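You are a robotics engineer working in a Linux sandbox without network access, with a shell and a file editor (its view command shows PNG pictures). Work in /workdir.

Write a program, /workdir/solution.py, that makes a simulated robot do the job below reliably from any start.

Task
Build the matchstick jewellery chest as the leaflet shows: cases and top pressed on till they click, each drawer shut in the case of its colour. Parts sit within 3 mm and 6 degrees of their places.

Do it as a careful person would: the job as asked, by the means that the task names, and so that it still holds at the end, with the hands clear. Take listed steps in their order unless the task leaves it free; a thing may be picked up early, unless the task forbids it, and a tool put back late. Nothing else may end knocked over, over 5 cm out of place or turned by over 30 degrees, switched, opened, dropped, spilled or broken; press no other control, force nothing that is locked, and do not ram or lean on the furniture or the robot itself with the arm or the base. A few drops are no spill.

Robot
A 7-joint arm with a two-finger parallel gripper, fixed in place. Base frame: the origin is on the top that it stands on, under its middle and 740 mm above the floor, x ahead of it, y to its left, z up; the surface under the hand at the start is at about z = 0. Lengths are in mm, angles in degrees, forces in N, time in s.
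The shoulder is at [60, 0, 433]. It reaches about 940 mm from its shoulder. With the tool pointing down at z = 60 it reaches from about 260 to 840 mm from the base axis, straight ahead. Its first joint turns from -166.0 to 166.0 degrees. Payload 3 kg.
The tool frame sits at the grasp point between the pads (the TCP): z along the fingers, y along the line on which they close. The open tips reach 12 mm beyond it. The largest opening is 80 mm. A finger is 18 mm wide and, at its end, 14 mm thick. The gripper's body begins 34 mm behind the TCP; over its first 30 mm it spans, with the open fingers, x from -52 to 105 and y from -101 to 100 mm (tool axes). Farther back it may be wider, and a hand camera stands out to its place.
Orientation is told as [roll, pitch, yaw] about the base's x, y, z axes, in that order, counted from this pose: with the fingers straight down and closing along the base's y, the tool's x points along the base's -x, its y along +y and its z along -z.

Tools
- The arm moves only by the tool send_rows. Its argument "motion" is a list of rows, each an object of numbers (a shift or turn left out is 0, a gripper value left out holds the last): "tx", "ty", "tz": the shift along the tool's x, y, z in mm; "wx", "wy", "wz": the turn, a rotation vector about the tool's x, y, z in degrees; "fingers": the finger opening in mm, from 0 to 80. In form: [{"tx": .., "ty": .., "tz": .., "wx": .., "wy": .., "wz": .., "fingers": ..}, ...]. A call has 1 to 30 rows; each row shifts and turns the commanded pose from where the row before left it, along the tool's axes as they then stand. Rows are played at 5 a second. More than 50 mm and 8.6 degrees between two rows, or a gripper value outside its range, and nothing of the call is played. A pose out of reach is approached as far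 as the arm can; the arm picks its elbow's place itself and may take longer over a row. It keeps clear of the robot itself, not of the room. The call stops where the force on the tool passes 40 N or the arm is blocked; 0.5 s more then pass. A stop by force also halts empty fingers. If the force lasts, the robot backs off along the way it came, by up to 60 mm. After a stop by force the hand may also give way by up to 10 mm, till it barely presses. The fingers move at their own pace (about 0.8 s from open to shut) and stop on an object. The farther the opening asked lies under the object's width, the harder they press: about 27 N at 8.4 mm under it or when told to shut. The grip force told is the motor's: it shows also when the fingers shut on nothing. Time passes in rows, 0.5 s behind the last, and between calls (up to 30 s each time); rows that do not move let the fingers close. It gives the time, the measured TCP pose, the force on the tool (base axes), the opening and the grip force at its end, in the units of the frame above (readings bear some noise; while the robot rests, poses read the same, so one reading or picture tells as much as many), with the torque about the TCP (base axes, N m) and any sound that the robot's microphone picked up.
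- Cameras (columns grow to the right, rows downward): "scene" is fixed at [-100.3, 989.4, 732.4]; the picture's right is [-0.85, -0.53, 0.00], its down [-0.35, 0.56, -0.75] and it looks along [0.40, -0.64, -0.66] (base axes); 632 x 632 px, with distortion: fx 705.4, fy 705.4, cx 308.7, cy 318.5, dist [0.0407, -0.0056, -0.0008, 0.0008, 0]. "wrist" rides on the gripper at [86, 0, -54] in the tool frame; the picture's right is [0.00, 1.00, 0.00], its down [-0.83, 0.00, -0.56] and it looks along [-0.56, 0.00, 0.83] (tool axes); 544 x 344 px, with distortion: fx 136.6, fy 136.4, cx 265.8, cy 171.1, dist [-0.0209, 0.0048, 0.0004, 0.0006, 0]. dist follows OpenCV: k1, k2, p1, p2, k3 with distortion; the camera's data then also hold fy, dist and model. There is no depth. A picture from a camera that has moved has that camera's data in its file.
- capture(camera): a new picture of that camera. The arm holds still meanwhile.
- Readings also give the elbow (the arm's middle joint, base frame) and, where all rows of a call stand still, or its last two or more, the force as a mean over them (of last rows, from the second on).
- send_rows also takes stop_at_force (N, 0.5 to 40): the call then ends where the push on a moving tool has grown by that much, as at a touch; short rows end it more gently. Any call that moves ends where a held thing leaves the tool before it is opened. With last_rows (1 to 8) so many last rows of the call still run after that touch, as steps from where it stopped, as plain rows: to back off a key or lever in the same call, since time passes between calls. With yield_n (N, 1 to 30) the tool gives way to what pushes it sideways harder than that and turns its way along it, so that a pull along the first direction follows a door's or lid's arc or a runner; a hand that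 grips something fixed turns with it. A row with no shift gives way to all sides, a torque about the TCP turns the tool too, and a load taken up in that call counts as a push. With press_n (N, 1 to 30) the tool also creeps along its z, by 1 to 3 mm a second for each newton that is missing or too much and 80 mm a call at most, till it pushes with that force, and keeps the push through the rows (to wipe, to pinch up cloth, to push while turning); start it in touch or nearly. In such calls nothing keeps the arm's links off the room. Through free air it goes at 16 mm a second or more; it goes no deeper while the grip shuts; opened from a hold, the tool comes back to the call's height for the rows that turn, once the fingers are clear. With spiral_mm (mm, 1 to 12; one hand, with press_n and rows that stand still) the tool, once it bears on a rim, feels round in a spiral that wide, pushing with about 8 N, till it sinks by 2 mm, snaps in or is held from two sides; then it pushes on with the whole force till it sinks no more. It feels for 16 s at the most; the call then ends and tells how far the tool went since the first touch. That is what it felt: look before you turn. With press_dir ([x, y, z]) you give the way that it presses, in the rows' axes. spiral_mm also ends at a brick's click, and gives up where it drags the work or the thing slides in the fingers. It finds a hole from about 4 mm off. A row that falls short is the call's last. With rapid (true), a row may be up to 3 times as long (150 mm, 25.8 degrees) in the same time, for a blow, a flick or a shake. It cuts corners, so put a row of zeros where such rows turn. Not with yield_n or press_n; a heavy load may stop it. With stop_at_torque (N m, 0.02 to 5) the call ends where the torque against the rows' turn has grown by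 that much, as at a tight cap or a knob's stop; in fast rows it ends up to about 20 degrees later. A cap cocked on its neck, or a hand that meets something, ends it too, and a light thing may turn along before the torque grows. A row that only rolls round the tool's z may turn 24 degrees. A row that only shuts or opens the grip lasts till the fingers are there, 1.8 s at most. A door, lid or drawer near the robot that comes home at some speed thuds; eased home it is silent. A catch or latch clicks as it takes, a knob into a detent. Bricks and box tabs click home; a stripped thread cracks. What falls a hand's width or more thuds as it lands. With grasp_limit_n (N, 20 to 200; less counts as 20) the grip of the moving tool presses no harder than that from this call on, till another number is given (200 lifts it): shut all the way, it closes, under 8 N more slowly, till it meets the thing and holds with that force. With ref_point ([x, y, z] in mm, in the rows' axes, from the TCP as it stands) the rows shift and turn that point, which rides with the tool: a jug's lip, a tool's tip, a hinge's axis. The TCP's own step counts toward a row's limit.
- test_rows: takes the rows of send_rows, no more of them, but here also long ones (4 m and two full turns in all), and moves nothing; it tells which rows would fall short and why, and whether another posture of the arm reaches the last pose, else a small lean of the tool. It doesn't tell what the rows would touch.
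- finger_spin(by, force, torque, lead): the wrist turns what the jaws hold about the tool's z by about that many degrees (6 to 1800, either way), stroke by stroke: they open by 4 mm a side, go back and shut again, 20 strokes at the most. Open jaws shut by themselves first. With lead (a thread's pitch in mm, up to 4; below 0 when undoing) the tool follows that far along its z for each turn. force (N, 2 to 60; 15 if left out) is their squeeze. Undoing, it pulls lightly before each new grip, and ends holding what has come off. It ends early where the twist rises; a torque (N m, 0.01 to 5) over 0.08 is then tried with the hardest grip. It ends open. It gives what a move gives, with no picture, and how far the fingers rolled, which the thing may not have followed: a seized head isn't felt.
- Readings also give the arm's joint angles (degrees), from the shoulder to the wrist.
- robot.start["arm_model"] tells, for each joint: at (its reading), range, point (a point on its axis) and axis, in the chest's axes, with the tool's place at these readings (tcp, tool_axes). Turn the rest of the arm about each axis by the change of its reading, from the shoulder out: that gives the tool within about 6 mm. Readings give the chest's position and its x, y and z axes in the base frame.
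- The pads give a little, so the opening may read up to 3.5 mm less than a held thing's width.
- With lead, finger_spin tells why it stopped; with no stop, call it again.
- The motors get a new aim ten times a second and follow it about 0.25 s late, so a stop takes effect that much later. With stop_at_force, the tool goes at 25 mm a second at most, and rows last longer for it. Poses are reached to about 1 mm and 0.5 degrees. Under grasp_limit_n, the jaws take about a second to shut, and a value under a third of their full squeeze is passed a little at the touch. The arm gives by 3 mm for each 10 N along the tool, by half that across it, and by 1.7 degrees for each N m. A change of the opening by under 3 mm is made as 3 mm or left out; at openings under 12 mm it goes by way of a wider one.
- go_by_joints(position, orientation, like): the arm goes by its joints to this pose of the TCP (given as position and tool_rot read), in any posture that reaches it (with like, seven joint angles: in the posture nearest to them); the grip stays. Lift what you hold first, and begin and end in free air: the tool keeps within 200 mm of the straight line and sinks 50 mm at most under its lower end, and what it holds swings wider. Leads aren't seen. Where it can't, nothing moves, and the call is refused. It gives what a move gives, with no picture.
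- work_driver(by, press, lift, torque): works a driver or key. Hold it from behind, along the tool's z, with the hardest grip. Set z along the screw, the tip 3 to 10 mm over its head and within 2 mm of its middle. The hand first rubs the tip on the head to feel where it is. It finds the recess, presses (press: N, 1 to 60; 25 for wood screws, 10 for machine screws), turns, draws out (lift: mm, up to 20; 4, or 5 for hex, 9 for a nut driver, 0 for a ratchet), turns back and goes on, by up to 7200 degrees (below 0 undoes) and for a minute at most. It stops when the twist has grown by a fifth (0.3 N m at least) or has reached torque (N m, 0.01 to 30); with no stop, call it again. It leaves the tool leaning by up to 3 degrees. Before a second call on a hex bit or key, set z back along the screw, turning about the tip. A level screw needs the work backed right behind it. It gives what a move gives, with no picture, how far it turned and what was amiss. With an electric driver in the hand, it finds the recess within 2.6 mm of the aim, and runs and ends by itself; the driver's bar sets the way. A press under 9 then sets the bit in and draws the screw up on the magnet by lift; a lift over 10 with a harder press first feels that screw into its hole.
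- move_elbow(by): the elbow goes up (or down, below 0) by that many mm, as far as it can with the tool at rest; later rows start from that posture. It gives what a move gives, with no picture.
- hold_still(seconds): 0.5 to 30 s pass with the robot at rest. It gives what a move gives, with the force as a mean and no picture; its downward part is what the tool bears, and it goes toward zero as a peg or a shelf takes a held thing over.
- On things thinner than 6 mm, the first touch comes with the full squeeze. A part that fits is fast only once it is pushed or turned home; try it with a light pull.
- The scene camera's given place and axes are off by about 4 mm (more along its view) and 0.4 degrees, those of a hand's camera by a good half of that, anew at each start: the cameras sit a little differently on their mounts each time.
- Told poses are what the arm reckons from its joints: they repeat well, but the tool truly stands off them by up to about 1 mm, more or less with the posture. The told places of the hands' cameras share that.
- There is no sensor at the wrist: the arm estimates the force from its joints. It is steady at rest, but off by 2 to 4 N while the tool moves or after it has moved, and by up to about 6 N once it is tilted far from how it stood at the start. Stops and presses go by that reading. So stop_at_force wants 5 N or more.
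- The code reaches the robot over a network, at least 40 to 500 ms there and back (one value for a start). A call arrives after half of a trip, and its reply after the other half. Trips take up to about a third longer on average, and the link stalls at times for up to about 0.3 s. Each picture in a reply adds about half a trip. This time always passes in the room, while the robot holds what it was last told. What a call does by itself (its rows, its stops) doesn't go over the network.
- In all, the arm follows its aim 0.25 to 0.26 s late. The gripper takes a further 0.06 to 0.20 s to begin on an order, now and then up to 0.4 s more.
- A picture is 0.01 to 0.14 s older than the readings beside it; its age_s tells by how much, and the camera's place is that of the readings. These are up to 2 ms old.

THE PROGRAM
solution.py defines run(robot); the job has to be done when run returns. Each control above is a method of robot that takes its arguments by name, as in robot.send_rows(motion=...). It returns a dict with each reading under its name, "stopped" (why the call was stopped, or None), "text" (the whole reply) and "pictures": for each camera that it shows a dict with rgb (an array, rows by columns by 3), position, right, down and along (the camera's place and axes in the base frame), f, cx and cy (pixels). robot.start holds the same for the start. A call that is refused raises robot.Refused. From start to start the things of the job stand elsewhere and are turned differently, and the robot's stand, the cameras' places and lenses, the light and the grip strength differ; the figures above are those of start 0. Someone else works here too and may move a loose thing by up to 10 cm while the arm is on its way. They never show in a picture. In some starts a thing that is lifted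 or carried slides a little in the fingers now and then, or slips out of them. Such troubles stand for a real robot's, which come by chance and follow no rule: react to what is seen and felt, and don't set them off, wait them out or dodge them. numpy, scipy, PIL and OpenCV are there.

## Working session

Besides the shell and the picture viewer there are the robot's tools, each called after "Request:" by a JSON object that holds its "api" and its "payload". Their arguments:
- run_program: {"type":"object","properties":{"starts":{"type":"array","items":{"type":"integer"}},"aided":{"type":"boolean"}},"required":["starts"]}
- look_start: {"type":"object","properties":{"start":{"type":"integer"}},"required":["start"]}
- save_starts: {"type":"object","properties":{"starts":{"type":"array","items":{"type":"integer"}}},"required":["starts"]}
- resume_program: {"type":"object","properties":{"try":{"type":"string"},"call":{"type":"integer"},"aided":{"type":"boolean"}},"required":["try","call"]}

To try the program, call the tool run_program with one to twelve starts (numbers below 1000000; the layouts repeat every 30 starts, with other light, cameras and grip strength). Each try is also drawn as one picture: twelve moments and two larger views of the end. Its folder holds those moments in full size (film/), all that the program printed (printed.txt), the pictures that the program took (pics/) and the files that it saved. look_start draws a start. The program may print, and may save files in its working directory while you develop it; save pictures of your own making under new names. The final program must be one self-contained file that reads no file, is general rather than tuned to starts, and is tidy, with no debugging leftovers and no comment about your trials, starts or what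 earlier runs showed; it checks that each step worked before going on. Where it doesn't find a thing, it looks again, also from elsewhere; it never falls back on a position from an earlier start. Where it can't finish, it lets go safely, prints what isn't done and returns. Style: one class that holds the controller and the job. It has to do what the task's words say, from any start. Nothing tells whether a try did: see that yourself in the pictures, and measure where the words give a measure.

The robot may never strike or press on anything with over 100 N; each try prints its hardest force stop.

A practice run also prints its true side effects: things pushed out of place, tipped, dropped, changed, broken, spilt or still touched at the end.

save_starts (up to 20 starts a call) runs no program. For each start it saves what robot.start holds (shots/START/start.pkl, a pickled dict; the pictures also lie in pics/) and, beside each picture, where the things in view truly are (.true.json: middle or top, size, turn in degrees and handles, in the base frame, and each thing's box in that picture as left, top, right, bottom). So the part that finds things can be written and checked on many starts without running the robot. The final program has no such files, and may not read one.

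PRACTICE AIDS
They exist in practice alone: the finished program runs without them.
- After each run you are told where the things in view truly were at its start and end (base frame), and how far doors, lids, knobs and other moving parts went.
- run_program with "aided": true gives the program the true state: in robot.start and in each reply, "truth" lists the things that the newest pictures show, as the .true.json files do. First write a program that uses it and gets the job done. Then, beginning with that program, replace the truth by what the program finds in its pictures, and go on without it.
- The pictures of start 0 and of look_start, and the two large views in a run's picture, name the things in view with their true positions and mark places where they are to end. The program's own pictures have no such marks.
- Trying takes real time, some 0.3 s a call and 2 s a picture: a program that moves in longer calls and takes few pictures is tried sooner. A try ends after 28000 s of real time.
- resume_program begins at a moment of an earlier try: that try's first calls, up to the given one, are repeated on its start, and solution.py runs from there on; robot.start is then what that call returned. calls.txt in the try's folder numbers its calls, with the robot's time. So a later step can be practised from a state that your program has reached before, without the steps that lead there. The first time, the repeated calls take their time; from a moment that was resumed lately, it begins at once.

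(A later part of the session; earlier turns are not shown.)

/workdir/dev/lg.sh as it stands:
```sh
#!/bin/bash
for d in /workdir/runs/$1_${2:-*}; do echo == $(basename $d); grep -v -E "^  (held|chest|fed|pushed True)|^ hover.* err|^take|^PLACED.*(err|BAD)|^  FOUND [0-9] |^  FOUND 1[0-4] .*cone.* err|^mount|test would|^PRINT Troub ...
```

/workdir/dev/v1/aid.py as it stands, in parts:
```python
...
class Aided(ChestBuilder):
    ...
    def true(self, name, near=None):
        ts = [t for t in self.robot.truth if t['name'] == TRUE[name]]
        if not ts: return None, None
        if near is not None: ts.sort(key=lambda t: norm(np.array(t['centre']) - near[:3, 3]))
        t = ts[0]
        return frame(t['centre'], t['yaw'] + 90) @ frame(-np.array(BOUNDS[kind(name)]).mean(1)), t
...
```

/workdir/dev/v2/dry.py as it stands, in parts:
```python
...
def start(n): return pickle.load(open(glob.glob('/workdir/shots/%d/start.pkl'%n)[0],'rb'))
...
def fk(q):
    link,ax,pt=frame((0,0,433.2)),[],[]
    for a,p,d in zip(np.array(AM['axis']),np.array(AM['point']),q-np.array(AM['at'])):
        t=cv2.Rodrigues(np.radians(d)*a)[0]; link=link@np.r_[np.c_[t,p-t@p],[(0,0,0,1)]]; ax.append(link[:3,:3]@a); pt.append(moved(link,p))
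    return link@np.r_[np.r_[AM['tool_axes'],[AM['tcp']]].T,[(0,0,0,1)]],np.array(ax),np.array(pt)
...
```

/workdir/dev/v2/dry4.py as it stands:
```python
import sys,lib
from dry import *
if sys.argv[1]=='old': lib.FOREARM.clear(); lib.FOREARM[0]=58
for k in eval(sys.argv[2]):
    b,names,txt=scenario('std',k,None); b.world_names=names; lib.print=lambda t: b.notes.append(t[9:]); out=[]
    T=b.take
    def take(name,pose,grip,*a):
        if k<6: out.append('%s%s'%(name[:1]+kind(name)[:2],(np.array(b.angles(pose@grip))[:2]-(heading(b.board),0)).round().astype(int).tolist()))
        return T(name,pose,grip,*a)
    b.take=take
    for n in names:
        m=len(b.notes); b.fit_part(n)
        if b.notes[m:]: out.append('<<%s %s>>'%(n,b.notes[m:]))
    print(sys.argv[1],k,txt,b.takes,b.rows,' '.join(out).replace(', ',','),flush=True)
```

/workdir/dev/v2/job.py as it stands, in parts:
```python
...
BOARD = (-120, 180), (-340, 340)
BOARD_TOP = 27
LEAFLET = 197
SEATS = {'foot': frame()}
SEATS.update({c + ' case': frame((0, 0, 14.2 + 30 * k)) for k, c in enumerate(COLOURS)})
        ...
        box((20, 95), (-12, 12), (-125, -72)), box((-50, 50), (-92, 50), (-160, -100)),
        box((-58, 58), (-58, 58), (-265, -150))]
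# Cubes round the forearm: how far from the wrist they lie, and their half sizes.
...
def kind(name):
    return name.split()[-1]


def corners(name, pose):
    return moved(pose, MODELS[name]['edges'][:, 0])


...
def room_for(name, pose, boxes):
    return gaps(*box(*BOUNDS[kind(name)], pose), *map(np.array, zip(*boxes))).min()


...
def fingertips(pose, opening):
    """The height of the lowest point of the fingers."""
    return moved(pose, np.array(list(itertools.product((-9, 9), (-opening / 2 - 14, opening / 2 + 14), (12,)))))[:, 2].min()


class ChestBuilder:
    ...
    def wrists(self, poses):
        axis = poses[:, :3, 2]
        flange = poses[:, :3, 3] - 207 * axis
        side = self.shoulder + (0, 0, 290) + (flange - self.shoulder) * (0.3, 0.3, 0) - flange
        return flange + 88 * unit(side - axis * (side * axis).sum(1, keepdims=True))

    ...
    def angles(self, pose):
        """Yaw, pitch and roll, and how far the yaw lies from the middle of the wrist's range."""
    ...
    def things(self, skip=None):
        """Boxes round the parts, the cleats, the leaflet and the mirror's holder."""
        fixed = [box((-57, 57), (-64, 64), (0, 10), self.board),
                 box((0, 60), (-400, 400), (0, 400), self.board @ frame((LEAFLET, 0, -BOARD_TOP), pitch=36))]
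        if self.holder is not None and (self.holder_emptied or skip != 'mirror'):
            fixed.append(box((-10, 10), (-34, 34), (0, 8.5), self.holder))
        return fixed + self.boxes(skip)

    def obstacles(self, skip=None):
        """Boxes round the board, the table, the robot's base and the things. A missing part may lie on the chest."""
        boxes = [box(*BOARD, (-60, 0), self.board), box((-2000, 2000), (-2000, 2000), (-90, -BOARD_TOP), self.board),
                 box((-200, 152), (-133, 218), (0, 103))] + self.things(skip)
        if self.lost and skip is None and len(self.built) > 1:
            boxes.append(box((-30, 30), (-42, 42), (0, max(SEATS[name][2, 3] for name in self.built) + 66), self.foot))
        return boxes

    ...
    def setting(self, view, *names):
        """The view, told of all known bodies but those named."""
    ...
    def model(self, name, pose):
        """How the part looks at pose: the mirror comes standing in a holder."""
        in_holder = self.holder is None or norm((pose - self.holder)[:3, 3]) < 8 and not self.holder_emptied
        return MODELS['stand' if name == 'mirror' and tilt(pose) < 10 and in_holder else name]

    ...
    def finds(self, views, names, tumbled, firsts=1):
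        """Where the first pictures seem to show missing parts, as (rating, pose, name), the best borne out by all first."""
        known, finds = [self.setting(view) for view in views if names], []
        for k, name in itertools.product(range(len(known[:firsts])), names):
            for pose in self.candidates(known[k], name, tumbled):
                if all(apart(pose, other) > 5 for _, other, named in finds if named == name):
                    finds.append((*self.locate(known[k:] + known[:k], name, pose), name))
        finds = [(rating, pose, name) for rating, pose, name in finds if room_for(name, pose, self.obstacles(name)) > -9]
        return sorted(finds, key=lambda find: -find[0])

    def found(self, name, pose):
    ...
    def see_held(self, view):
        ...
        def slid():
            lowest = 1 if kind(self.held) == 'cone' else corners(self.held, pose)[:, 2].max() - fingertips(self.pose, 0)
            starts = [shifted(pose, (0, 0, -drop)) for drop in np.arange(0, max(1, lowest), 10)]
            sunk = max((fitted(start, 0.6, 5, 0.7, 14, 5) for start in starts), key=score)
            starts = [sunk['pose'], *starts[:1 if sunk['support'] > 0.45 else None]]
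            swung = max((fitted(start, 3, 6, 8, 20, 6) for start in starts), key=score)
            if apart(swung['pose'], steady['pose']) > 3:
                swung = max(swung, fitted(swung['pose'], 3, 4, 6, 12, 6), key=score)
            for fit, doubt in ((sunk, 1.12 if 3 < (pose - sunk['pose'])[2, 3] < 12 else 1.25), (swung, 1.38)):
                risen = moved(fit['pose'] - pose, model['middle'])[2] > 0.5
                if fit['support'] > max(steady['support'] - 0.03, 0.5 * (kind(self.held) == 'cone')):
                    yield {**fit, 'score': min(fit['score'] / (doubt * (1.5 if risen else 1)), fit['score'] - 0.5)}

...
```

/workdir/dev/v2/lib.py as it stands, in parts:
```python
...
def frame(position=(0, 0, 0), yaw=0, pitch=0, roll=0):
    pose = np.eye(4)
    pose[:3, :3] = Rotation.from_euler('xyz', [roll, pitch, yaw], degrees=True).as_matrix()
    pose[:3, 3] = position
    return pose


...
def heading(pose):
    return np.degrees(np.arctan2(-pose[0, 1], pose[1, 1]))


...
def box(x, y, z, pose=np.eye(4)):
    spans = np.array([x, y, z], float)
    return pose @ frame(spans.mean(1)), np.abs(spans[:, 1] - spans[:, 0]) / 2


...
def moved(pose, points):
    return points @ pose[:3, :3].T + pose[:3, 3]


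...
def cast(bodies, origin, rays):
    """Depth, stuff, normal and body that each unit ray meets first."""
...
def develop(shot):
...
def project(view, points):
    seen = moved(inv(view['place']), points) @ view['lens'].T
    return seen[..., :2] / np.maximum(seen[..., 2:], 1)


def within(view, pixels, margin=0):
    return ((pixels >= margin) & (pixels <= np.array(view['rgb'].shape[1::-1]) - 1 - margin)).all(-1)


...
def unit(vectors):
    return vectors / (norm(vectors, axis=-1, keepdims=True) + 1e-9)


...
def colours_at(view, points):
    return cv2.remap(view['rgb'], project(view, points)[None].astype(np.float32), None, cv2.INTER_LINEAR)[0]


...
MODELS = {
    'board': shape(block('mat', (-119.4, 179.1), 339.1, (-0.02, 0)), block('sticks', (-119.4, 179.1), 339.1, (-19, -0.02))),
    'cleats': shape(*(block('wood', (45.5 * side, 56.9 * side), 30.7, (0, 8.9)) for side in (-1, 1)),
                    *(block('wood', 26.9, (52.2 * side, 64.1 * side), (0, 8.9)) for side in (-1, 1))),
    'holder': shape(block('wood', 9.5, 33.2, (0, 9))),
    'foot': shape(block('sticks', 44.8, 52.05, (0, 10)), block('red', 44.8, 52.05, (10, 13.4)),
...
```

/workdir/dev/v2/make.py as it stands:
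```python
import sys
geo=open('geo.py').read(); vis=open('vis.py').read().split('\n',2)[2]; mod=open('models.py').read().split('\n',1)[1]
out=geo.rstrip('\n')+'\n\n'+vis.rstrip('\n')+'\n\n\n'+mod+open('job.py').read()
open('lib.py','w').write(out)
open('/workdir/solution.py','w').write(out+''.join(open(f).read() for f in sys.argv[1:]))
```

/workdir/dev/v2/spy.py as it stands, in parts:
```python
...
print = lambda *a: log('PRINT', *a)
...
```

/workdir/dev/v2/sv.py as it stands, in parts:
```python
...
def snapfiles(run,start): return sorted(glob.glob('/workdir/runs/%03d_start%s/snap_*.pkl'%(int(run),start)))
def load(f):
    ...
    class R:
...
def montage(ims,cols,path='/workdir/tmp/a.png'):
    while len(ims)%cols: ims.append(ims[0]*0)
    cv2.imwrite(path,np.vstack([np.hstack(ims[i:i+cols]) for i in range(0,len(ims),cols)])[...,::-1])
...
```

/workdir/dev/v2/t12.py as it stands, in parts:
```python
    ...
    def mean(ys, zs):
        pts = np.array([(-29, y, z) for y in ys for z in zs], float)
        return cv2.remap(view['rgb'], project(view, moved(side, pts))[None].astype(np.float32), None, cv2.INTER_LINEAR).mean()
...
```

```bash
cd /workdir/dev/v2; ../lg.sh 043 "" 45 | sed -E 's/( [0-9.-]+\/[0-9.]+){3,}/ ../' | grep -v -E "^  travel True|heard: thud" | cut -c1-150
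```

```text
== 043_start1021
DROP top 12/17 [ 14.2 -10.4 165.9] #171
  FOUND 32 top [ 131.  -128.6   22.5] err [ 0.7 -0.   0.8] a-0 t166/165 1.24
  looked 9 60s True [([128.0, -130.0, 10.0], 165)]
DROP mirror 7/12 [ 29.8  -2.8 184.7] #512
  FOUND 83 mirror [48.3 26.9 38.7] err [-0.4  0.4  0.9] a2 t99/99 1.13
  looked 13 49s True [([50.0, 59.0, 33.0], 99)]
  pushed False [0.2 0.  6.2] 9N
  pushed False [0.2 0.6 5.5] 11N
  pushed False [ 1.4 -0.   7. ] 13N
  pushed False [-0.2  0.5  5.7] 11N
  pushed False [0.3 0.8 5.2] 12N
  pushed False [ 0.1 -0.1  5.4] 10N
  pushed False [ 2.1 -0.2  7.9] 7N
  pushed False [-1.2 -0.2  5.1] 9N
  pushed False [0.9 0.7 5.3] 8N
  pushed False [-0.3 -0.6  5. ] 8N
  pushed False [ 0.7 -0.9  5.1] 10N
  pushed False [-0.7  1.4  5. ] 9N
PRINT Trouble: the mirror does not find its seat.
  #721 1287s send_rows [646.9, 402.5, 71.7] [1.2, -1.5, 1.0] 5.9 ['the wrist leant on something, up to 26 N']
  FOUND 104 mirror [-65.4 272.5   0.8] err [ 0.5 -0.   1.2] a-0 t0/0 1.27
  looked 5 15s True [([-66.0, 273.0, 33.0], 0)]
  SLID 115  right cone [0.1 0.1 3.6 0.1] .. BAD [ 0.7 -0.4  4.3] a0 t0/2
PRINT Trouble: the right cone cannot be lined up with its seat.
  SLID 117  right cone [ 0.1 -0.2 -3.6 -0.2] .. err [ 0.3 -0.   0.8] a0 t0/2
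  FOUND 122 right cone [ 137.3 -249.1    0.2] err [0.8 0.2 0.1] a0 t0/0 1.26
  looked 5 12s True [([137.0, -249.0, 18.0], 0), ([-11.0, 27.0, 167.0], 0)]
PRINT The chest is built.
END cpu 380
== 043_start1026
DROP top 10/17 [ 27.3 -11.  167.7] #170
  FOUND 45 top [ 78.3 -43.5   6. ] err [-0.8  0.1  0.2] a0 t10/10 1.08
  looked 22 142s True [([81.0, -44.0, 18.0], 10)]
  pushed False [0.7 0.3 4.4] 8N
  LEANS 0.8 50 [ 0.9 -1.4  1.6  0.2] 27.0/0.32 34.3/0.36 err [ 0.6 -1.8  1.4] a0 t1/0
  PRESSED True 21N
DROP mirror 5/12 [ 47.6   4.2 172.7] #588
  FOUND 89 mirror [75.2  7.   0.9] err [-0.  -0.4  0.7] a-0 t0/0 1.20
  looked 5 19s True [([75.0, 7.0, 33.0], 0)]
DROP left cone 19/24 [-18.8   6.5 184.3] #660
  FOUND 101 left cone [-24.8 -78.3  11. ] err [-0.2 -0.3 -0.5] a0 t104/104 1.21
  looked 6 15s True [([-8.0, -81.0, 7.0], 104), ([138.0, -305.0, 18.0], 0)]
PUSH left cone [-24.8 -78.3  11. ] #687
  pushed to [ -45.6 -100.5   78. ] [-45.   58.1  -0.1 123.2]
  FOUND 106 left cone [-51.3 -72.9  10.7] err [-0.4 -0.3  0.8] a0 t102/104 1.19
  looked 5 14s True [([-36.0, -81.0, 6.0], 104), ([138.0, -305.0, 18.0], 0)]
PUSH left cone [-51.3 -72.9  10.7] #717
  #724 1450s send_rows [259.6, 308.2, 52.3] [-0.9, 0.7, -1.9] 0.0 ["stopped in row 18: the force on the tool changed by as much as was asked; the comm
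PRINT Trouble: the arm was stopped on its way.
  FOUND 111 left cone [ -16.  -104.9   11. ] err [ 0.3 -0.7  0.5] a0 t104/104 1.26
  looked 5 12s True [([-5.0, -92.0, 6.0], 104), ([138.0, -305.0, 18.0], 0)]
PUSH left cone [ -16.  -104.9   11. ] #753
  pushed to [  87.9 -101.1   66.3] [90.   0.1  0.1  0.8]
  FOUND 120 left cone [ 51.2 -84.5  10.8] err [-0.5  0.1  0.3] a0 t104/104 1.20
  looked 9 25s True [([35.0, -81.0, 6.0], 104), ([138.0, -305.0, 18.0], 0)]
PUSH left cone [ 51.2 -84.5  10.8] #800
  pushed to [ -45.7 -126.9   79.2] [135.  -19.9   0.3  43. ]
  FOUND 125 left cone [  10.9 -125.4   10.9] err [-0.1  0.3 -0.5] a0 t104/104 1.16
  looked 5 13s True [([0.0, -113.0, 7.0], 104), ([138.0, -305.0, 18.0], 0)]
  SLID 127  left cone [ 2.1 -0.  -2.9 -2.2] .. BAD [ 2.1 -0.5 -3.9] a0 t106/104
PRINT The chest is built.
END cpu 497
== 043_start1028
DROP top 13/17 [ -0.1  -1.2 162.2] #165
  FOUND 45 top [ 167.7 -155.1    0.4] err [-0.5  1.6 -0.8] a-0 t1/0 1.03
  looked 22 132s True [([168.0, -157.0, 14.0], 0)]
DROP mirror 0/12 [114.7   2.3  81.8] #564
  FOUND 88 mirror [118.3   1.4   3.6] err [-0.1  0.9 -0.2] a0 t81/82 1.11
  looked 5 19s True [([86.0, 1.0, 9.0], 82)]
  travel False 19.1s [ 26.   -0.8 233.1] [  33.   42.   18.  121.   -3.   28. -130.]
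PRINT Trouble: no way to the seat of the mirror.
  FOUND 146 mirror [-132.3  175.    21.4] BAD [-216.   143.9    3.8] a-47 t105/82 1.26
  looked 55 190s True [([87.0, -1.0, 9.0], 82)]
PUSH mirror [-132.3  175.    21.4] #871
  pushed to [-136.6  139.8   64.1] [180.   -0.2   0.   54.3]
  FOUND 202 mirror [118.8   0.7   3.4] err [-0.6  1.3 -0.5] a0 t81/82 1.09
  looked 56 197s True [([87.0, -1.0, 9.0], 82)]
PUSH mirror [118.8   0.7   3.4] #1121
  #1127 2242s send_rows [374.0, 378.8, 42.5] [-0.1, -1.7, -0.5] 0.0 ["stopped in row 3: the force on the tool changed by as much as was asked; the com
PRINT Trouble: the arm was stopped on its way.
  FOUND 207 mirror [119.2   1.8   3.6] err [-0.3  1.3 -0.3] a0 t81/82 1.13
  looked 5 21s True [([87.0, 0.0, 9.0], 82)]
PUSH mirror [119.2   1.8   3.6] #1154
  pushed to [86.9 83.7 69.8] [ 0.1 40.  -0.1 93.5]
  FOUND 212 mirror [120.6 140.5   3.6] err [-0.8  1.1 -0.2] a-0 t90/90 1.12
  looked 5 14s True [([88.0, 139.0, 4.0], 90)]
  #1208 2410s send_rows [318.0, 425.9, 231.7] [1.0, -4.4, -1.9] 54.7 ['the wrist leant on something, up to 6 N']
  #1212 2415s send_rows [318.5, 425.9, 229.4] [0.3, -4.7, 4.9] 54.7 ['the wrist leant on something, up to 7 N']
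  pushed False [0.4 0.3 6.8] 9N
  #1222 2427s send_rows [318.2, 425.7, 229.8] [1.1, -5.8, 7.1] 54.7 ['the wrist leant on something, up to 9 N']
  pushed False [0.4 0.4 7.4] 9N
  #1230 2438s send_rows [318.8, 425.3, 229.6] [-0.2, -4.3, -0.9] 54.7 ['the wrist leant on something, up to 4 N']
  #1231 2439s send_rows [319.2, 425.4, 229.4] [-0.2, -5.0, 3.4] 54.7 ['the wrist leant on something, up to 7 N']
  pushed False [1.2 0.  7. ] 8N
  SLID 219  mirror [-8.8  0.  -6.8 43.1] .. BAD [-22.5   0.8   7.2] a-0 t43/0
  SLID 220  mirror [ -5.9  -0.3  10.3 -42.9] .. err [-1.4  0.1 -1.8] a-0 t43/43
  #1251 2469s send_rows [316.2, 425.7, 224.0] [-0.7, -4.8, -0.9] 54.7 ['the wrist leant on something, up to 4 N']
  #1252 2470s send_rows [316.3, 425.5, 222.6] [-0.3, -5.4, -0.7] 54.7 ['the wrist leant on something, up to 6 N']
  #1253 2471s send_rows [316.4, 425.9, 221.6] [0.2, -5.5, 0.2] 54.7 ['the wrist leant on something, up to 10 N']
  #1254 2472s send_rows [316.6, 426.0, 221.4] [0.9, -5.9, 5.6] 54.7 ['the wrist leant on something, up to 4 N']
  #1255 2472s send_rows [316.8, 425.7, 221.4] [0.8, -4.7, 7.1] 54.7 ['the wrist leant on something, up to 10 N']
DROP left cone 6/36 [  64.3 -232.9  110. ] #1276
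  FOUND 228 left cone [  85.  -257.6    0.2] err [ 0.2  0.9 -1. ] a0 t0/0 1.33
  looked 5 10s True [([137.0, -252.0, 19.0], 0), ([85.0, -258.0, 19.0], 0)]
== 043_start242
DROP top 4/17 [ 99.3 -76.1 132.6] #176
  FOUND 28 top [ 111.4 -103.7    0.4] err [-1.3  0.   0.8] a0 t0/0 1.11
  looked 5 38s True [([113.0, -104.0, 12.0], 0)]
  LEANS 1.2 39 [-0.1  0.   0.8  0.3] 81.4/0.46 104.2/0.55 err [-0.6 -0.3  0.7] a0 t1/1
  LEANS 1.5 45 [-1.3 -0.6  0.9  0.2] 74.2/0.35 96.9/0.41 err [-1.8 -0.9  0.8] a0 t1/1
DROP mirror 8/13 [ 34.9   2.  183.2] #469
  FOUND 69 mirror [ 88.  -27.2   3.1] err [-0.4  0.3  1.3] a1 t90/90 1.28
  looked 5 24s True [([104.0, -57.0, 2.0], 90)]
PRINT The chest is built.
END cpu 250
== 043_start249
DROP top 12/17 [ 13.7  -0.7 169.1] #169
  FOUND 47 top [ 74.9 -24.9  26. ] BAD [ 6.   0.7 -0.6] a180 t173/173 0.99
  looked 24 146s True [([67.0, -26.0, 14.0], 173)]
PUSH top [ 74.9 -24.9  26. ] #273
  pushed to [88.6 34.5 80.8] [180.1 -20.    0.1  82.6]
  FOUND 52 top [ 82.2 103.8  22.3] err [-0.9  0.5 -0. ] a-0 t166/165 1.31
  looked 5 30s True [([86.0, 103.0, 10.0], 165)]
  SLID 54  top [ 1.6 -2.5  0.5  0.1] .. err [ 0.3 -0.8  
DROP mirror 7/12 [ 32.8   2.4 183.1] #623
  FOUND 97 mirror [47.7 69.  28.6] err [-0.7 -0.4  0.3] a85 t90/90 1.39
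  looked 5 16s True [([50.0, 102.0, 28.0], 90)]
PRINT The chest is built.
END cpu 383
== 043_start255
DROP top 12/17 [ 13.4  -5.3 164.8] #170
  GONE 24 mirror BAD [-3.  -0.8  0.1] a0 t0/7
  FOUND 60 top [107.4  -4.2  23.5] err [0.4 1.7 1.4] a-180 t165/165 1.27
  looked 59 454s True [([110.0, -6.0, 10.0], 165)]
PUSH top [107.4  -4.2  23.5] #427
  #432 944s send_rows [398.6, 339.0, 44.4] [1.4, -1.7, 3.4] 0.0 ["stopped in row 9: the force on the tool changed by as much as was asked; the command
PRINT Trouble: the arm was stopped on its way.
  GONE 83 left cone BAD [-6.4 -2.1 -0.5] a0 t0/0
  FOUND 87 top [111.2  35.   23.4] err [0.3 1.9 1.2] a-180 t166/165 1.31
  GONE 89 red drawer BAD [-7.8 -1.1  0.5] a0 t0/0
  GONE 90 green drawer BAD [-6.9 -0.8  0.8] a-0 t0/0
  FOUND 94 red drawer [  54.3 -243.2   -0.1] err [-1.1  0.6  0.4] a0 t0/0 1.40
  FOUND 97 green drawer [ -46.6 -144.     0.1] err [-0.9 -0.1  0.6] a0 t0/0 1.39
  #525 1221s send_rows [470.4, 327.5, 105.8] [1.0, -0.8, -0.7] 13.0 ['stopped in row 5: the force on the tool passed its limit at 40 N (the readings a
  looked 19 272s True [([114.0, 33.0, 10.0], 165)]
PRINT Trouble: the arm was stopped on its way.
PUSH top [111.2  35.   23.4] #528
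  #533 1239s send_rows [401.4, 343.5, 82.1] [-0.4, -1.9, 4.7] 0.0 ["stopped in row 7: the force on the tool changed by as much as was asked; the comma
PRINT Trouble: the arm was stopped on its way.
  FOUND 106 top [110.8  34.8  23.5] err [-0.   1.8  1.4] a0 t165/165 1.28
  FOUND 133 left cone [ 144.3 -247.7    0.1] err [-0.2 -0.  -0.4] a0 t0/0 1.24
  GONE 135 right cone BAD [-6.3 -2.  -0.5] a0 t0/0
  FOUND 139 right cone [ 144.8 -303.1    0. ] err [ 0.2 -0.4 -0.5] a0 t0/0 1.23
  GONE 150 yellow drawer BAD [-6.4 -1.   0.5] a-0 t0/0
  FOUND 156 yellow drawer [  53.8 -143.6   -0. ] err [-0.5  0.2  0.4] a0 t0/0 1.42
  looked 65 406s True [([114.0, 33.0, 10.0], 165)]
  FOUND 167 mirror [149.9   1.2  -0.7] BAD [ 0.   0.2 -0.8] a179 t2/6 1.02
  SLID 169  top [ 1.2 -1.8 -0.4  0. ] .. err [-0.3 -0.   0.2] a99 t90/90
 hover 192 blue drawer 0.81/0.31 BAD [-5.6 -0.   0.6] a0 t0/0
  SLID 193  blue drawer [4.8 0.  0.1 0.2] .. err [-0.7 -0.1 -0.6] a0 t0/0
 hover 208 mirror 1.14/0.37 BAD [ 1.2 -0.2 -0.6] a0 t3/7
 hover 209 mirror 1.01/0.50 BAD [ 1.7 -0.1  0.9] a-1 t2/7
DROP mirror 7/12 [ 36.4  -0.5 182.7] #1171
  FOUND 223 mirror [50.5 51.  17.6] err [-0.8  0.9  0. ] a0 t101/102 1.29
  looked 13 50s True [([42.0, 81.0, 11.0], 102)]
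  pushed False [0.4 0.2 6.7] 10N
  pushed False [ 0.8 -0.1  6.9] 8N
  pushed False [1.5 0.1 6.8] 8N
PRINT The chest is built.
END cpu 1390
```

```bash
cd /workdir/dev/v2 && export OMP_NUM_THREADS=1 && sed -n '515,527p' /workdir/runs/043_start255/calls.txt | tr '\n' ';'; python - <<'E'
from sv import *
import json
np.set_printoptions(suppress=True,precision=1,linewidth=200)
fs=snapfiles(43,255)
for k in range(98,104):
    b,v,s=load(fs[k]); print(k,s['call'],moved(inv(b.board),b.pose[:3,3]),np.array(b.angles(b.pose))-(heading(b.board),0,0,0),list(b.lost),b.opening)
L=[t for t in s['truth'] if 'leaflet' in t['name']]; print(L)
us=[]
for f in glob.glob('/workdir/shots/*/pics/*.true.json')+glob.glob('/workdir/shots/*/*.true.json'):
    t=json.load(open(f)); t=t if isinstance(t,list) else t.get('things',t)
    d={x['name']:x for x in t}
    if 'jewellery chest leaflet' in d and 'chest foot' in d:
        l,ft=d['jewellery chest leaflet'],d['chest foot']; key='centre' if 'centre' in l else 'middle'
        us.append(np.r_[moved(inv(frame(ft[key],ft['yaw']+90)),np.array(l[key],float))[:2],(l['yaw']-ft['yaw']+180)%360-180])
us=np.array(us); print(len(us),us.min(0),us.max(0))
E
python sv.py 43 255 "[100,101,102,103]" 2 1.2 1
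```

```text
515 1186.1 s test_rows;516 1191.1 s send_rows;517 1192.0 s move_elbow;518 1193.0 s hold_still;519 1193.1 s capture;520 1193.7 s test_rows;521 1197.6 s send_rows;522 1198.7 s hold_still;523 1198.8 s capture;524 1219.8 s test_rows;525 1221.2 s send_rows;526 1222.8 s hold_still;527 1223.8 s send_rows;98 510 [169.1   0.9 110.9] [180.   -0.2  -0.1  91.5] ['mirror', 'left cone'] 13.0
99 514 [ 58.6 110.3 109.6] [179.9   0.2   0.   75.3] ['mirror', 'left cone'] 13.0
100 519 [ 35.5  69.  130.7] [89.8 14.2 -0.4 17.4] ['mirror', 'left cone'] 13.0
101 523 [146.4 -23.8 109.9] [90.  -0.1  0.3  1.8] ['mirror', 'left cone'] 13.0
102 541 [181.5  34.8 116.6] [ 0.5 14.4  0.2 86.2] ['mirror', 'left cone', 'top'] 13.0
103 545 [152.5  35.5  76.4] [179.7  14.3  -0.   83.3] ['mirror', 'left cone', 'top'] 13.0
[{'name': 'jewellery chest leaflet', 'centre': [585.0, 403.0, 133.0], 'size': [420.0, 193.0, 265.0], 'yaw': -89.0, 'tilt': 0, 'foot_top_z': [0.0, 265.0]}]
68 [293. -87.  -3.] [312.   43.1   3. ]
```

View /workdir/tmp/a.png

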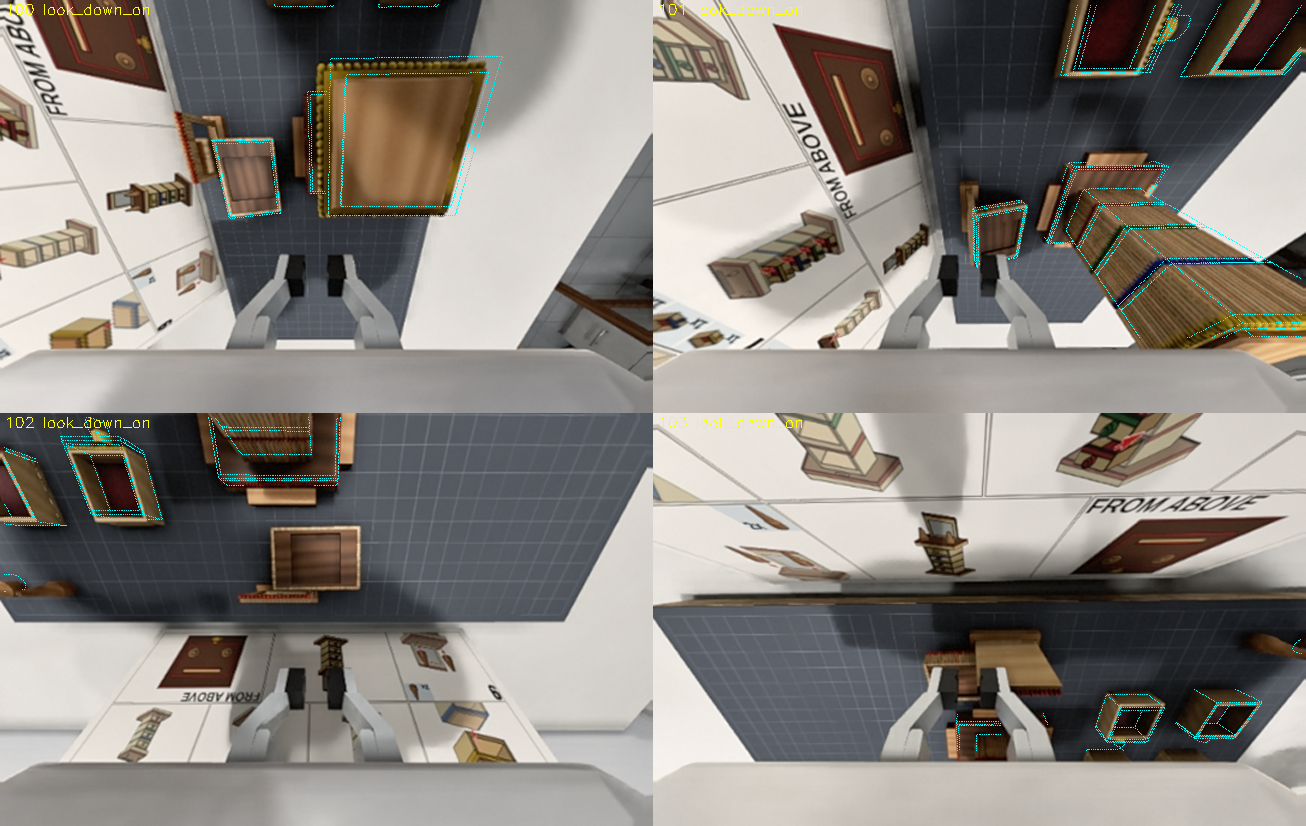

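```bash
cd /workdir/dev/v2 && export OMP_NUM_THREADS=1 && cat > t42.py <<'E'
from sv import *
import json
np.set_printoptions(suppress=True,precision=1,linewidth=200)
ims=[]
for n in (0,15):
    st=pickle.load(open('/workdir/shots/%d/start.pkl'%n,'rb'))
    t=json.load(open(glob.glob('/workdir/shots/%d/pics/*scene.true.json'%n)[0])); t=t if isinstance(t,list) else t.get('things',t)
    l=[x for x in t if 'leaflet' in x['name']][0]; print(l)
    v=develop(st['pictures']['scene']); F=frame((*l['centre'][:2],0),l['yaw']+90); sx,sy,sz=l['size']
    im=cv2.resize(np.clip(v['rgb'],0,255).astype(np.uint8),None,fx=2,fy=2)
    for ang,col in ((36,(255,0,0)),(25,(0,160,255)),(15,(0,200,0))):
        P=moved(F,np.array([(-sy/2,-sx/2,0),(-sy/2,sx/2,0),(-sy/2+sz*np.tan(np.radians(ang)),sx/2,sz),(-sy/2+sz*np.tan(np.radians(ang)),-sx/2,sz)]))
        q=np.rint(project(v,P)*2+.5).astype(np.int32); cv2.polylines(im,[q],True,col,1)
        if ang==36: c=q.mean(0).astype(int)
    x0,y0=np.clip(c-(330,330),0,1264-660); ims.append(im[y0:y0+660,x0:x0+660])
montage(ims,2)
E
python t42.py
```

```text
{'name': 'jewellery chest leaflet', 'centre': [589.0, 406.0, 133.0], 'size': [420.0, 193.0, 265.0], 'yaw': -88.0, 'tilt': 0, 'foot_top_z': [0.0, 265.0], 'box': [-18, 101, 256, 419]}
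{'name': 'jewellery chest leaflet', 'centre': [582.0, 403.0, 133.0], 'size': [420.0, 193.0, 265.0], 'yaw': -90.0, 'tilt': 0, 'foot_top_z': [0.0, 265.0], 'box': [-16, 134, 239, 456]}
```

View /workdir/tmp/a.png

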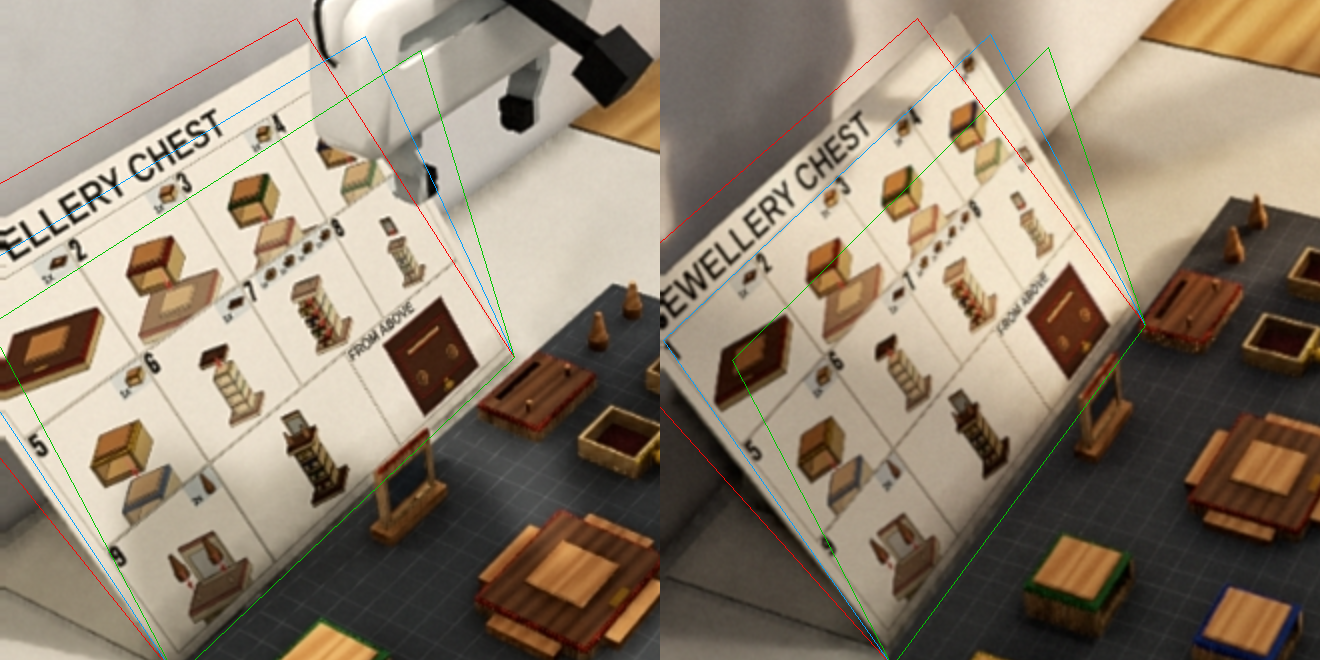

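```bash
cd /workdir/dev/v2 && export OMP_NUM_THREADS=1 && cat > t43.py <<'E'
from sv import *
np.set_printoptions(suppress=True,precision=1,linewidth=200)
for run,st in ((42,223),(42,228),(43,255),(42,220)):
    V=[]
    for f in snapfiles(run,st)[7:100]:
        s=pickle.load(open(f,'rb')); L=[t for t in s['truth'] if 'leaflet' in t['name']]
        if not L: continue
        F=frame((*L[0]['centre'][:2],0),L[0]['yaw']+90); b,v,s=load(f)
        G=np.mgrid[-190:190:3,15:200:3].reshape(2,-1).T
        def pts(u0,a): return moved(F,np.c_[u0+G[:,1]*np.tan(np.radians(a)),G[:,0],G[:,1]])
        P=pts(-96,30); o=v['place'][:3,3]; d=norm(P-o,axis=1); w=b.setting(v)
        ok=within(v,project(v,P),12)&(cast(w['others'],o,unit(P-o))[0]>d+1)&(d<330)
        if ok.mean()>.25: V.append((v,ok))
    V=V[::max(1,len(V)//10)]; R=[]
    for u0 in range(-110,-75,2):
        for a in np.arange(26,35,1):
            C=[colours_at(v,pts(u0,a)).mean(1) for v,ok in V]; t=0
            for i in range(len(V)):
                for j in range(i):
                    m=V[i][1]&V[j][1]
                    if m.sum()>800: t+=np.corrcoef(C[i][m],C[j][m])[0,1]
            R.append((t,u0,a))
    print(st,len(V),[(round(t,1),u,int(a)) for t,u,a in sorted(R)[::-1][:4]])
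E
python t43.py
```

```text
223 5 [(np.float64(9.2), -96, 28), (np.float64(9.2), -98, 29), (np.float64(9.1), -98, 30), (np.float64(9.1), -94, 27)]
228 0 [(0, -76, 34), (0, -76, 33), (0, -76, 32), (0, -76, 31)]
255 11 [(np.float64(42.3), -100, 30), (np.float64(42.1), -98, 29), (np.float64(42.0), -98, 28), (np.float64(41.8), -102, 31)]
220 5 [(np.float64(9.4), -98, 29), (np.float64(9.4), -100, 31), (np.float64(9.4), -100, 30), (np.float64(9.3), -96, 28)]
```

```bash
cd /workdir/dev/v2 && export OMP_NUM_THREADS=1 && cat > t44.py <<'E'
from sv import *
from dry import fk
np.set_printoptions(suppress=True,precision=0,linewidth=200)
def show(run,st,ks):
    fs=snapfiles(run,st)
    for k in ks:
        b,v,s=load(fs[k]); L=[t for t in s['truth'] if 'leaflet' in t['name']]
        print(st,k,s['call'],s['tag'],moved(inv(b.board),b.pose[:3,3]),np.array(b.angles(b.pose))[:3]-(heading(b.board),0,0),b.joints,'w',moved(inv(b.board),fk(b.joints)[2][4]),moved(inv(b.board),b.wrists(b.pose[None])[0]),L and (L[0]['centre'],L[0]['yaw']))
show(43,1028,range(212,221)); show(43,1021,range(96,102))
for st in (209,203,224):
    print(st,{(tuple(t['centre']),t['yaw']) for f in snapfiles(42,st) for t in pickle.load(open(f,'rb'))['truth'] if 'leaflet' in t['name']})
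E
python t44.py; grep -n -A6 "does not find" /workdir/runs/043_start1021/log.txt | cut -c1-130
```

```text
1028 212 1183 look_down_on [ 87. 113.  97.] [90. -0. -0.] [ 62.  41.  -2. 108.   2.  31. -32.] w [ 40.  39. 304.] [ 43.  37. 304.] ([590.0, 432.0, 133.0], -90.0)
1028 213 1189 take [ 65. 141.  28.] [-0.  5.  0.] [67. 53. -4. 98. 15. 32. 51.] w [ 29.  72. 239.] [ 36.  67. 239.] ([590.0, 432.0, 133.0], -90.0)
1028 214 1195 take [ 69. 140.  15.] [-0.  5.  0.] [66. 54. -4. 97. 15. 32. 50.] w [ 31.  73. 227.] [ 39.  67. 225.] ([590.0, 432.0, 133.0], -90.0)
1028 215 1203 bring [ 30.  -1. 245.] [ 181.   85. -179.] [ 34.  50.   6.  90.  47. 122.  31.] w [243. -48. 303.] [242. -51. 300.] ([590.0, 432.0, 133.0], -90.0)
1028 216 1207 line_up [ 31.  -0. 207.] [176.  85. 177.] [ 34.  55.   6.  88.  46. 120.  30.] w [243. -47. 265.] [243. -50. 263.] ([590.0, 432.0, 133.0], -90.0)
1028 217 1217 line_up [ 31.  -1. 207.] [179.  85. 179.] [ 34.  55.   6.  87.  46. 120.  30.] w [244. -45. 266.] [243. -48. 264.] ([592.0, 433.0, 133.0], -90.0)
1028 218 1226 line_up [ 30.  -1. 207.] [ 180.   84. -180.] [ 34.  56.   6.  88.  46. 120.  30.] w [243. -48. 263.] [243. -50. 262.] ([593.0, 433.0, 133.0], -90.0)
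1028 219 1236 line_up [ 30.  -1. 207.] [ 180.   84. -180.] [ 34.  56.   6.  88.  46. 120.  30.] w [243. -48. 263.] [243. -50. 261.] ([594.0, 433.0, 133.0], -90.0)
1028 220 1242 line_up [ 33.  -1. 217.] [-0. 52.  0.] [ 46.  29.  -0. 111.  35.  84.  28.] w [149. -44. 406.] [151. -50. 402.] ([594.0, 433.0, 133.0], -90.0)
1021 96 685 line_up [ 19.  -2. 195.] [ 90. -45.  -1.] [-48.  36.  54. 158. -11. -32. -42.] w [ -42. -196.  294.] [ -53. -111.  379.] ([747.0, -15.0, 133.0], -137.0)
1021 97 696 line_up [ 19.  -2. 195.] [ 90. -45.  -0.] [-48.  36.  54. 158. -12. -32. -41.] w [ -41. -195.  294.] [ -53. -111.  379.] ([747.0, -15.0, 133.0], -137.0)
1021 98 706 line_up [ 19.  -2. 195.] [ 90. -45.  -1.] [-48.  36.  54. 158. -12. -32. -41.] w [ -40. -195.  294.] [ -52. -111.  378.] ([747.0, -15.0, 133.0], -137.0)
1021 99 720 put_down [-66. 269.  90.] [ 91. -45.  -0.] [ 22.  57.  10. 106. -14. -26.  -6.] w [-75.  60. 173.] [-141.  154.  268.] ([747.0, -15.0, 133.0], -137.0)
1021 100 729 look_down_on [ 20. 269. 135.] [-0. -0.  0.] [ 37.  54. -12.  78.  13.  50.  66.] w [-15. 188. 342.] [ -6. 185. 342.] ([747.0, -15.0, 133.0], -137.0)
1021 101 733 look_down_on [-25. 273.  89.] [180.  14.   0.] [ 26.  56.  10.  80. -32.  45. -80.] w [-62. 186. 294.] [-73. 186. 291.] ([747.0, -15.0, 133.0], -137.0)
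209 {((530.0, 429.0, 133.0), -90.0)}
203 {((540.0, 458.0, 133.0), -87.0)}
224 {((591.0, 397.0, 133.0), -91.0)}
177:PRINT Trouble: the mirror does not find its seat.
178-  #715 test would fall short: row 2, 3, 4, 5, 6 (row 2: joint 6 at its end (1 is at the shoulder); short by 36.0
179-  held 99  mirror [ 0.1 -0.  -0.  -0. ] 9.3/0.78 9.4/0.79 7.8/0.60 4.8/0.42 3.4/0.33 10.0/0.84 10.0/0.84 10.0/0.85 BAD [-0.  -
180-  #721 1287s send_rows [646.9, 402.5, 71.7] [1.2, -1.5, 1.0] 5.9 ['the wrist leant on something, up to 26 N']
181-  FOUND 104 mirror [-65.4 272.5   0.8] err [ 0.5 -0.   1.2] a-0 t0/0 1.27
182-  looked 5 15s True [([-66.0, 273.0, 33.0], 0)]
183-take mirror [ 0.  0. 42.] [ -0.1  15.    0.  120.6] #747 t1330
```

```bash
cd /workdir/dev/v2 && export OMP_NUM_THREADS=1 && grep -E "SLID 11[57]" /workdir/runs/043_start1021/log.txt | cut -c1-200; python - <<'E'
def rep(a,b,n=1):
    global s
    assert s.count(a)==n,(a,s.count(a)); s=s.replace(a,b)
s=open('job.py').read()
rep("LEAFLET = 197\n","LEAFLET = frame((209, 0, -BOARD_TOP), pitch=26)\n")
rep("""        fixed = [box((-57, 57), (-64, 64), (0, 10), self.board),
                 box((0, 60), (-400, 400), (0, 400), self.board @ frame((LEAFLET, 0, -BOARD_TOP), pitch=36))]
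""","""        fixed = [box((-57, 57), (-64, 64), (0, 10), self.board), box((0, 60), (-400, 400), (0, 320), self.board @ LEAFLET)]
""")
rep("box((-58, 58), (-58, 58), (-265, -150))]","box((-58, 58), (-58, 58), (-295, -150))]")
rep("""        finds = [(rating, pose, name) for rating, pose, name in finds if room_for(name, pose, self.obstacles(name)) > -9]
""","""        finds = [(rating, pose, name) for rating, pose, name in finds if room_for(name, pose, self.obstacles(name)) > -9
                 and moved(inv(self.board) @ pose, MODELS[name]['middle'])[0] < BOARD[0][1] + 10]
""")
rep("""                risen = moved(fit['pose'] - pose, model['middle'])[2] > 0.5
                if fit['support'] > max(steady['support'] - 0.03, 0.5 * (kind(self.held) == 'cone')):
""","""                risen = moved(fit['pose'] - pose, model['middle'])[2] > 0.5
                if fit['support'] > steady['support'] - 0.03 and not (small and (risen or fit['support'] < 0.5)):
""")
rep("""            lowest = 1 if kind(self.held) == 'cone' else corners(self.held, pose)[:, 2].max() - fingertips(self.pose, 0)
""","""            small = kind(self.held) == 'cone'
            lowest = 1 if small else corners(self.held, pose)[:, 2].max() - fingertips(self.pose, 0)
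""")
open('job.py','w').write(s)
E
python make.py && (python dry4.py new "range(6)" > /workdir/tmp/o.txt & python dry4.py new "range(6,14)" > /workdir/tmp/n.txt; wait); cat /workdir/tmp/o.txt /workdir/tmp/n.txt | cut -c1-330
```

```text
  SLID 115  right cone [0.1 0.1 3.6 0.1] 0.8/0.34 1.8/0.50 1.9/0.46 2.0/0.46 BAD [ 0.7 -0.4  4.3] a0 t0/2
  SLID 117  right cone [ 0.1 -0.2 -3.6 -0.2] 0.9/0.34 1.0/0.42 1.0/0.38 0.9/0.42 0.9/0.42 1.0/0.42 err [ 0.3 -0.   0.8] a0 t0/2
new 0 A 16 1633 rca[0,0] gca[0,0] bca[0,0] yca[0,0] tto[90,10] rdr[0,20] rdr[180,60] gdr[180,0] gdr[180,60] bdr[0,30] bdr[180,60] ydr[0,10] ydr[180,60] mmi[0,15] lco[120,40] rco[0,30]
new 1 B 16 1469 rca[0,0] gca[0,0] bca[0,0] yca[0,-20] tto[90,0] rdr[0,10] rdr[180,60] gdr[180,60] bdr[0,20] bdr[180,60] ydr[180,-10] ydr[180,-10] ydr[180,60] <<yellow drawer ['LIMIT [ 72.  30. -27. 147. -71.  -4. -60.]','limit.']>> mmi[0,15] lco[120,40] rco[120,40]
new 2 C 16 1668 rca[0,0] gca[0,0] bca[0,0] yca[0,0] tto[90,10] rdr[0,20] rdr[180,60] gdr[0,20] gdr[180,60] bdr[0,40] bdr[180,60] ydr[0,10] ydr[180,60] mmi[0,15] lco[0,30] rco[0,30]
new 3 D 16 1628 rca[0,0] gca[0,0] bca[0,0] yca[0,0] tto[90,10] rdr[0,20] rdr[180,60] gdr[90,20] gdr[180,60] bdr[0,40] bdr[180,60] ydr[0,20] ydr[180,60] mmi[0,15] lco[120,40] rco[0,30]
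new 4 E 15 1499 rca[0,0] gca[0,0] bca[0,0] yca[0,0] tto[90,10] rdr[0,20] rdr[180,60] gdr[180,60] bdr[0,40] bdr[180,60] ydr[180,-10] ydr[180,60] mmi[0,15] lco[120,40] rco[0,30]
new 5 F 15 1510 rca[0,0] gca[0,0] bca[0,0] yca[0,0] tto[90,10] rdr[0,20] rdr[180,60] gdr[180,60] bdr[0,50] bdr[180,60] ydr[0,20] ydr[180,60] mmi[0,15] lco[120,40] rco[0,30]
new 6 A 16 1619 
new 7 B 15 1481 
new 8 C 16 1662 
new 9 D 16 1626 
new 10 E 15 1498 
new 11 F 15 1541 
new 12 A 16 1630 
new 13 B 15 1483 
```

```bash
cd /workdir/dev/v2 && export OMP_NUM_THREADS=1 && (timeout 560 python dry.py moved 80 > /workdir/tmp/o.txt & timeout 560 python dry.py tumbled 50 > /workdir/tmp/n.txt; wait); cat /workdir/tmp/o.txt /workdir/tmp/n.txt | cut -c1-260
```

```text
36 ok A top at [151. -87.] yaw -3 tilt (0, 0) room 10 takes 1 rows 129 6s {'push': 1}
51 ok D top at [144. -90.] yaw 5 tilt (0, 0) room 13 takes 1 rows 129 7s {'push': 1}
[(('case', True), 22), (('cone', True), 18), (('drawer', True), 28), (('mirror', True), 8), (('takes', 1), 49), (('takes', 2), 31), (('top', True), 4)] time med 1.8 max 14.4
3 FAIL B mirror at [87. 22.] yaw 233 tilt (0, 90) room 1 takes 0 rows 789 251s {'push': 18, 'no way to take the mirror.': 1, 'no way to get at the mirror.': 5, 'the mirror could not be fitted': 1}
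26 ok F left cone at [84. 12.] yaw 293 tilt (104, 0) room 12 takes 1 rows 177 15s {'push': 1}
```

```bash
cd /workdir/dev/v2 && export OMP_NUM_THREADS=1 && python make.py && wc /workdir/solution.py && awk 'length>120' /workdir/solution.py | wc -l; python -m pyflakes /workdir/solution.py 2>&1 | head; ls /workdir/runs | tail -3
```

```text
 1643 10536 87100 /workdir/solution.py
33
python3.13: No module named pyflakes
043_start242
043_start249
043_start255
```

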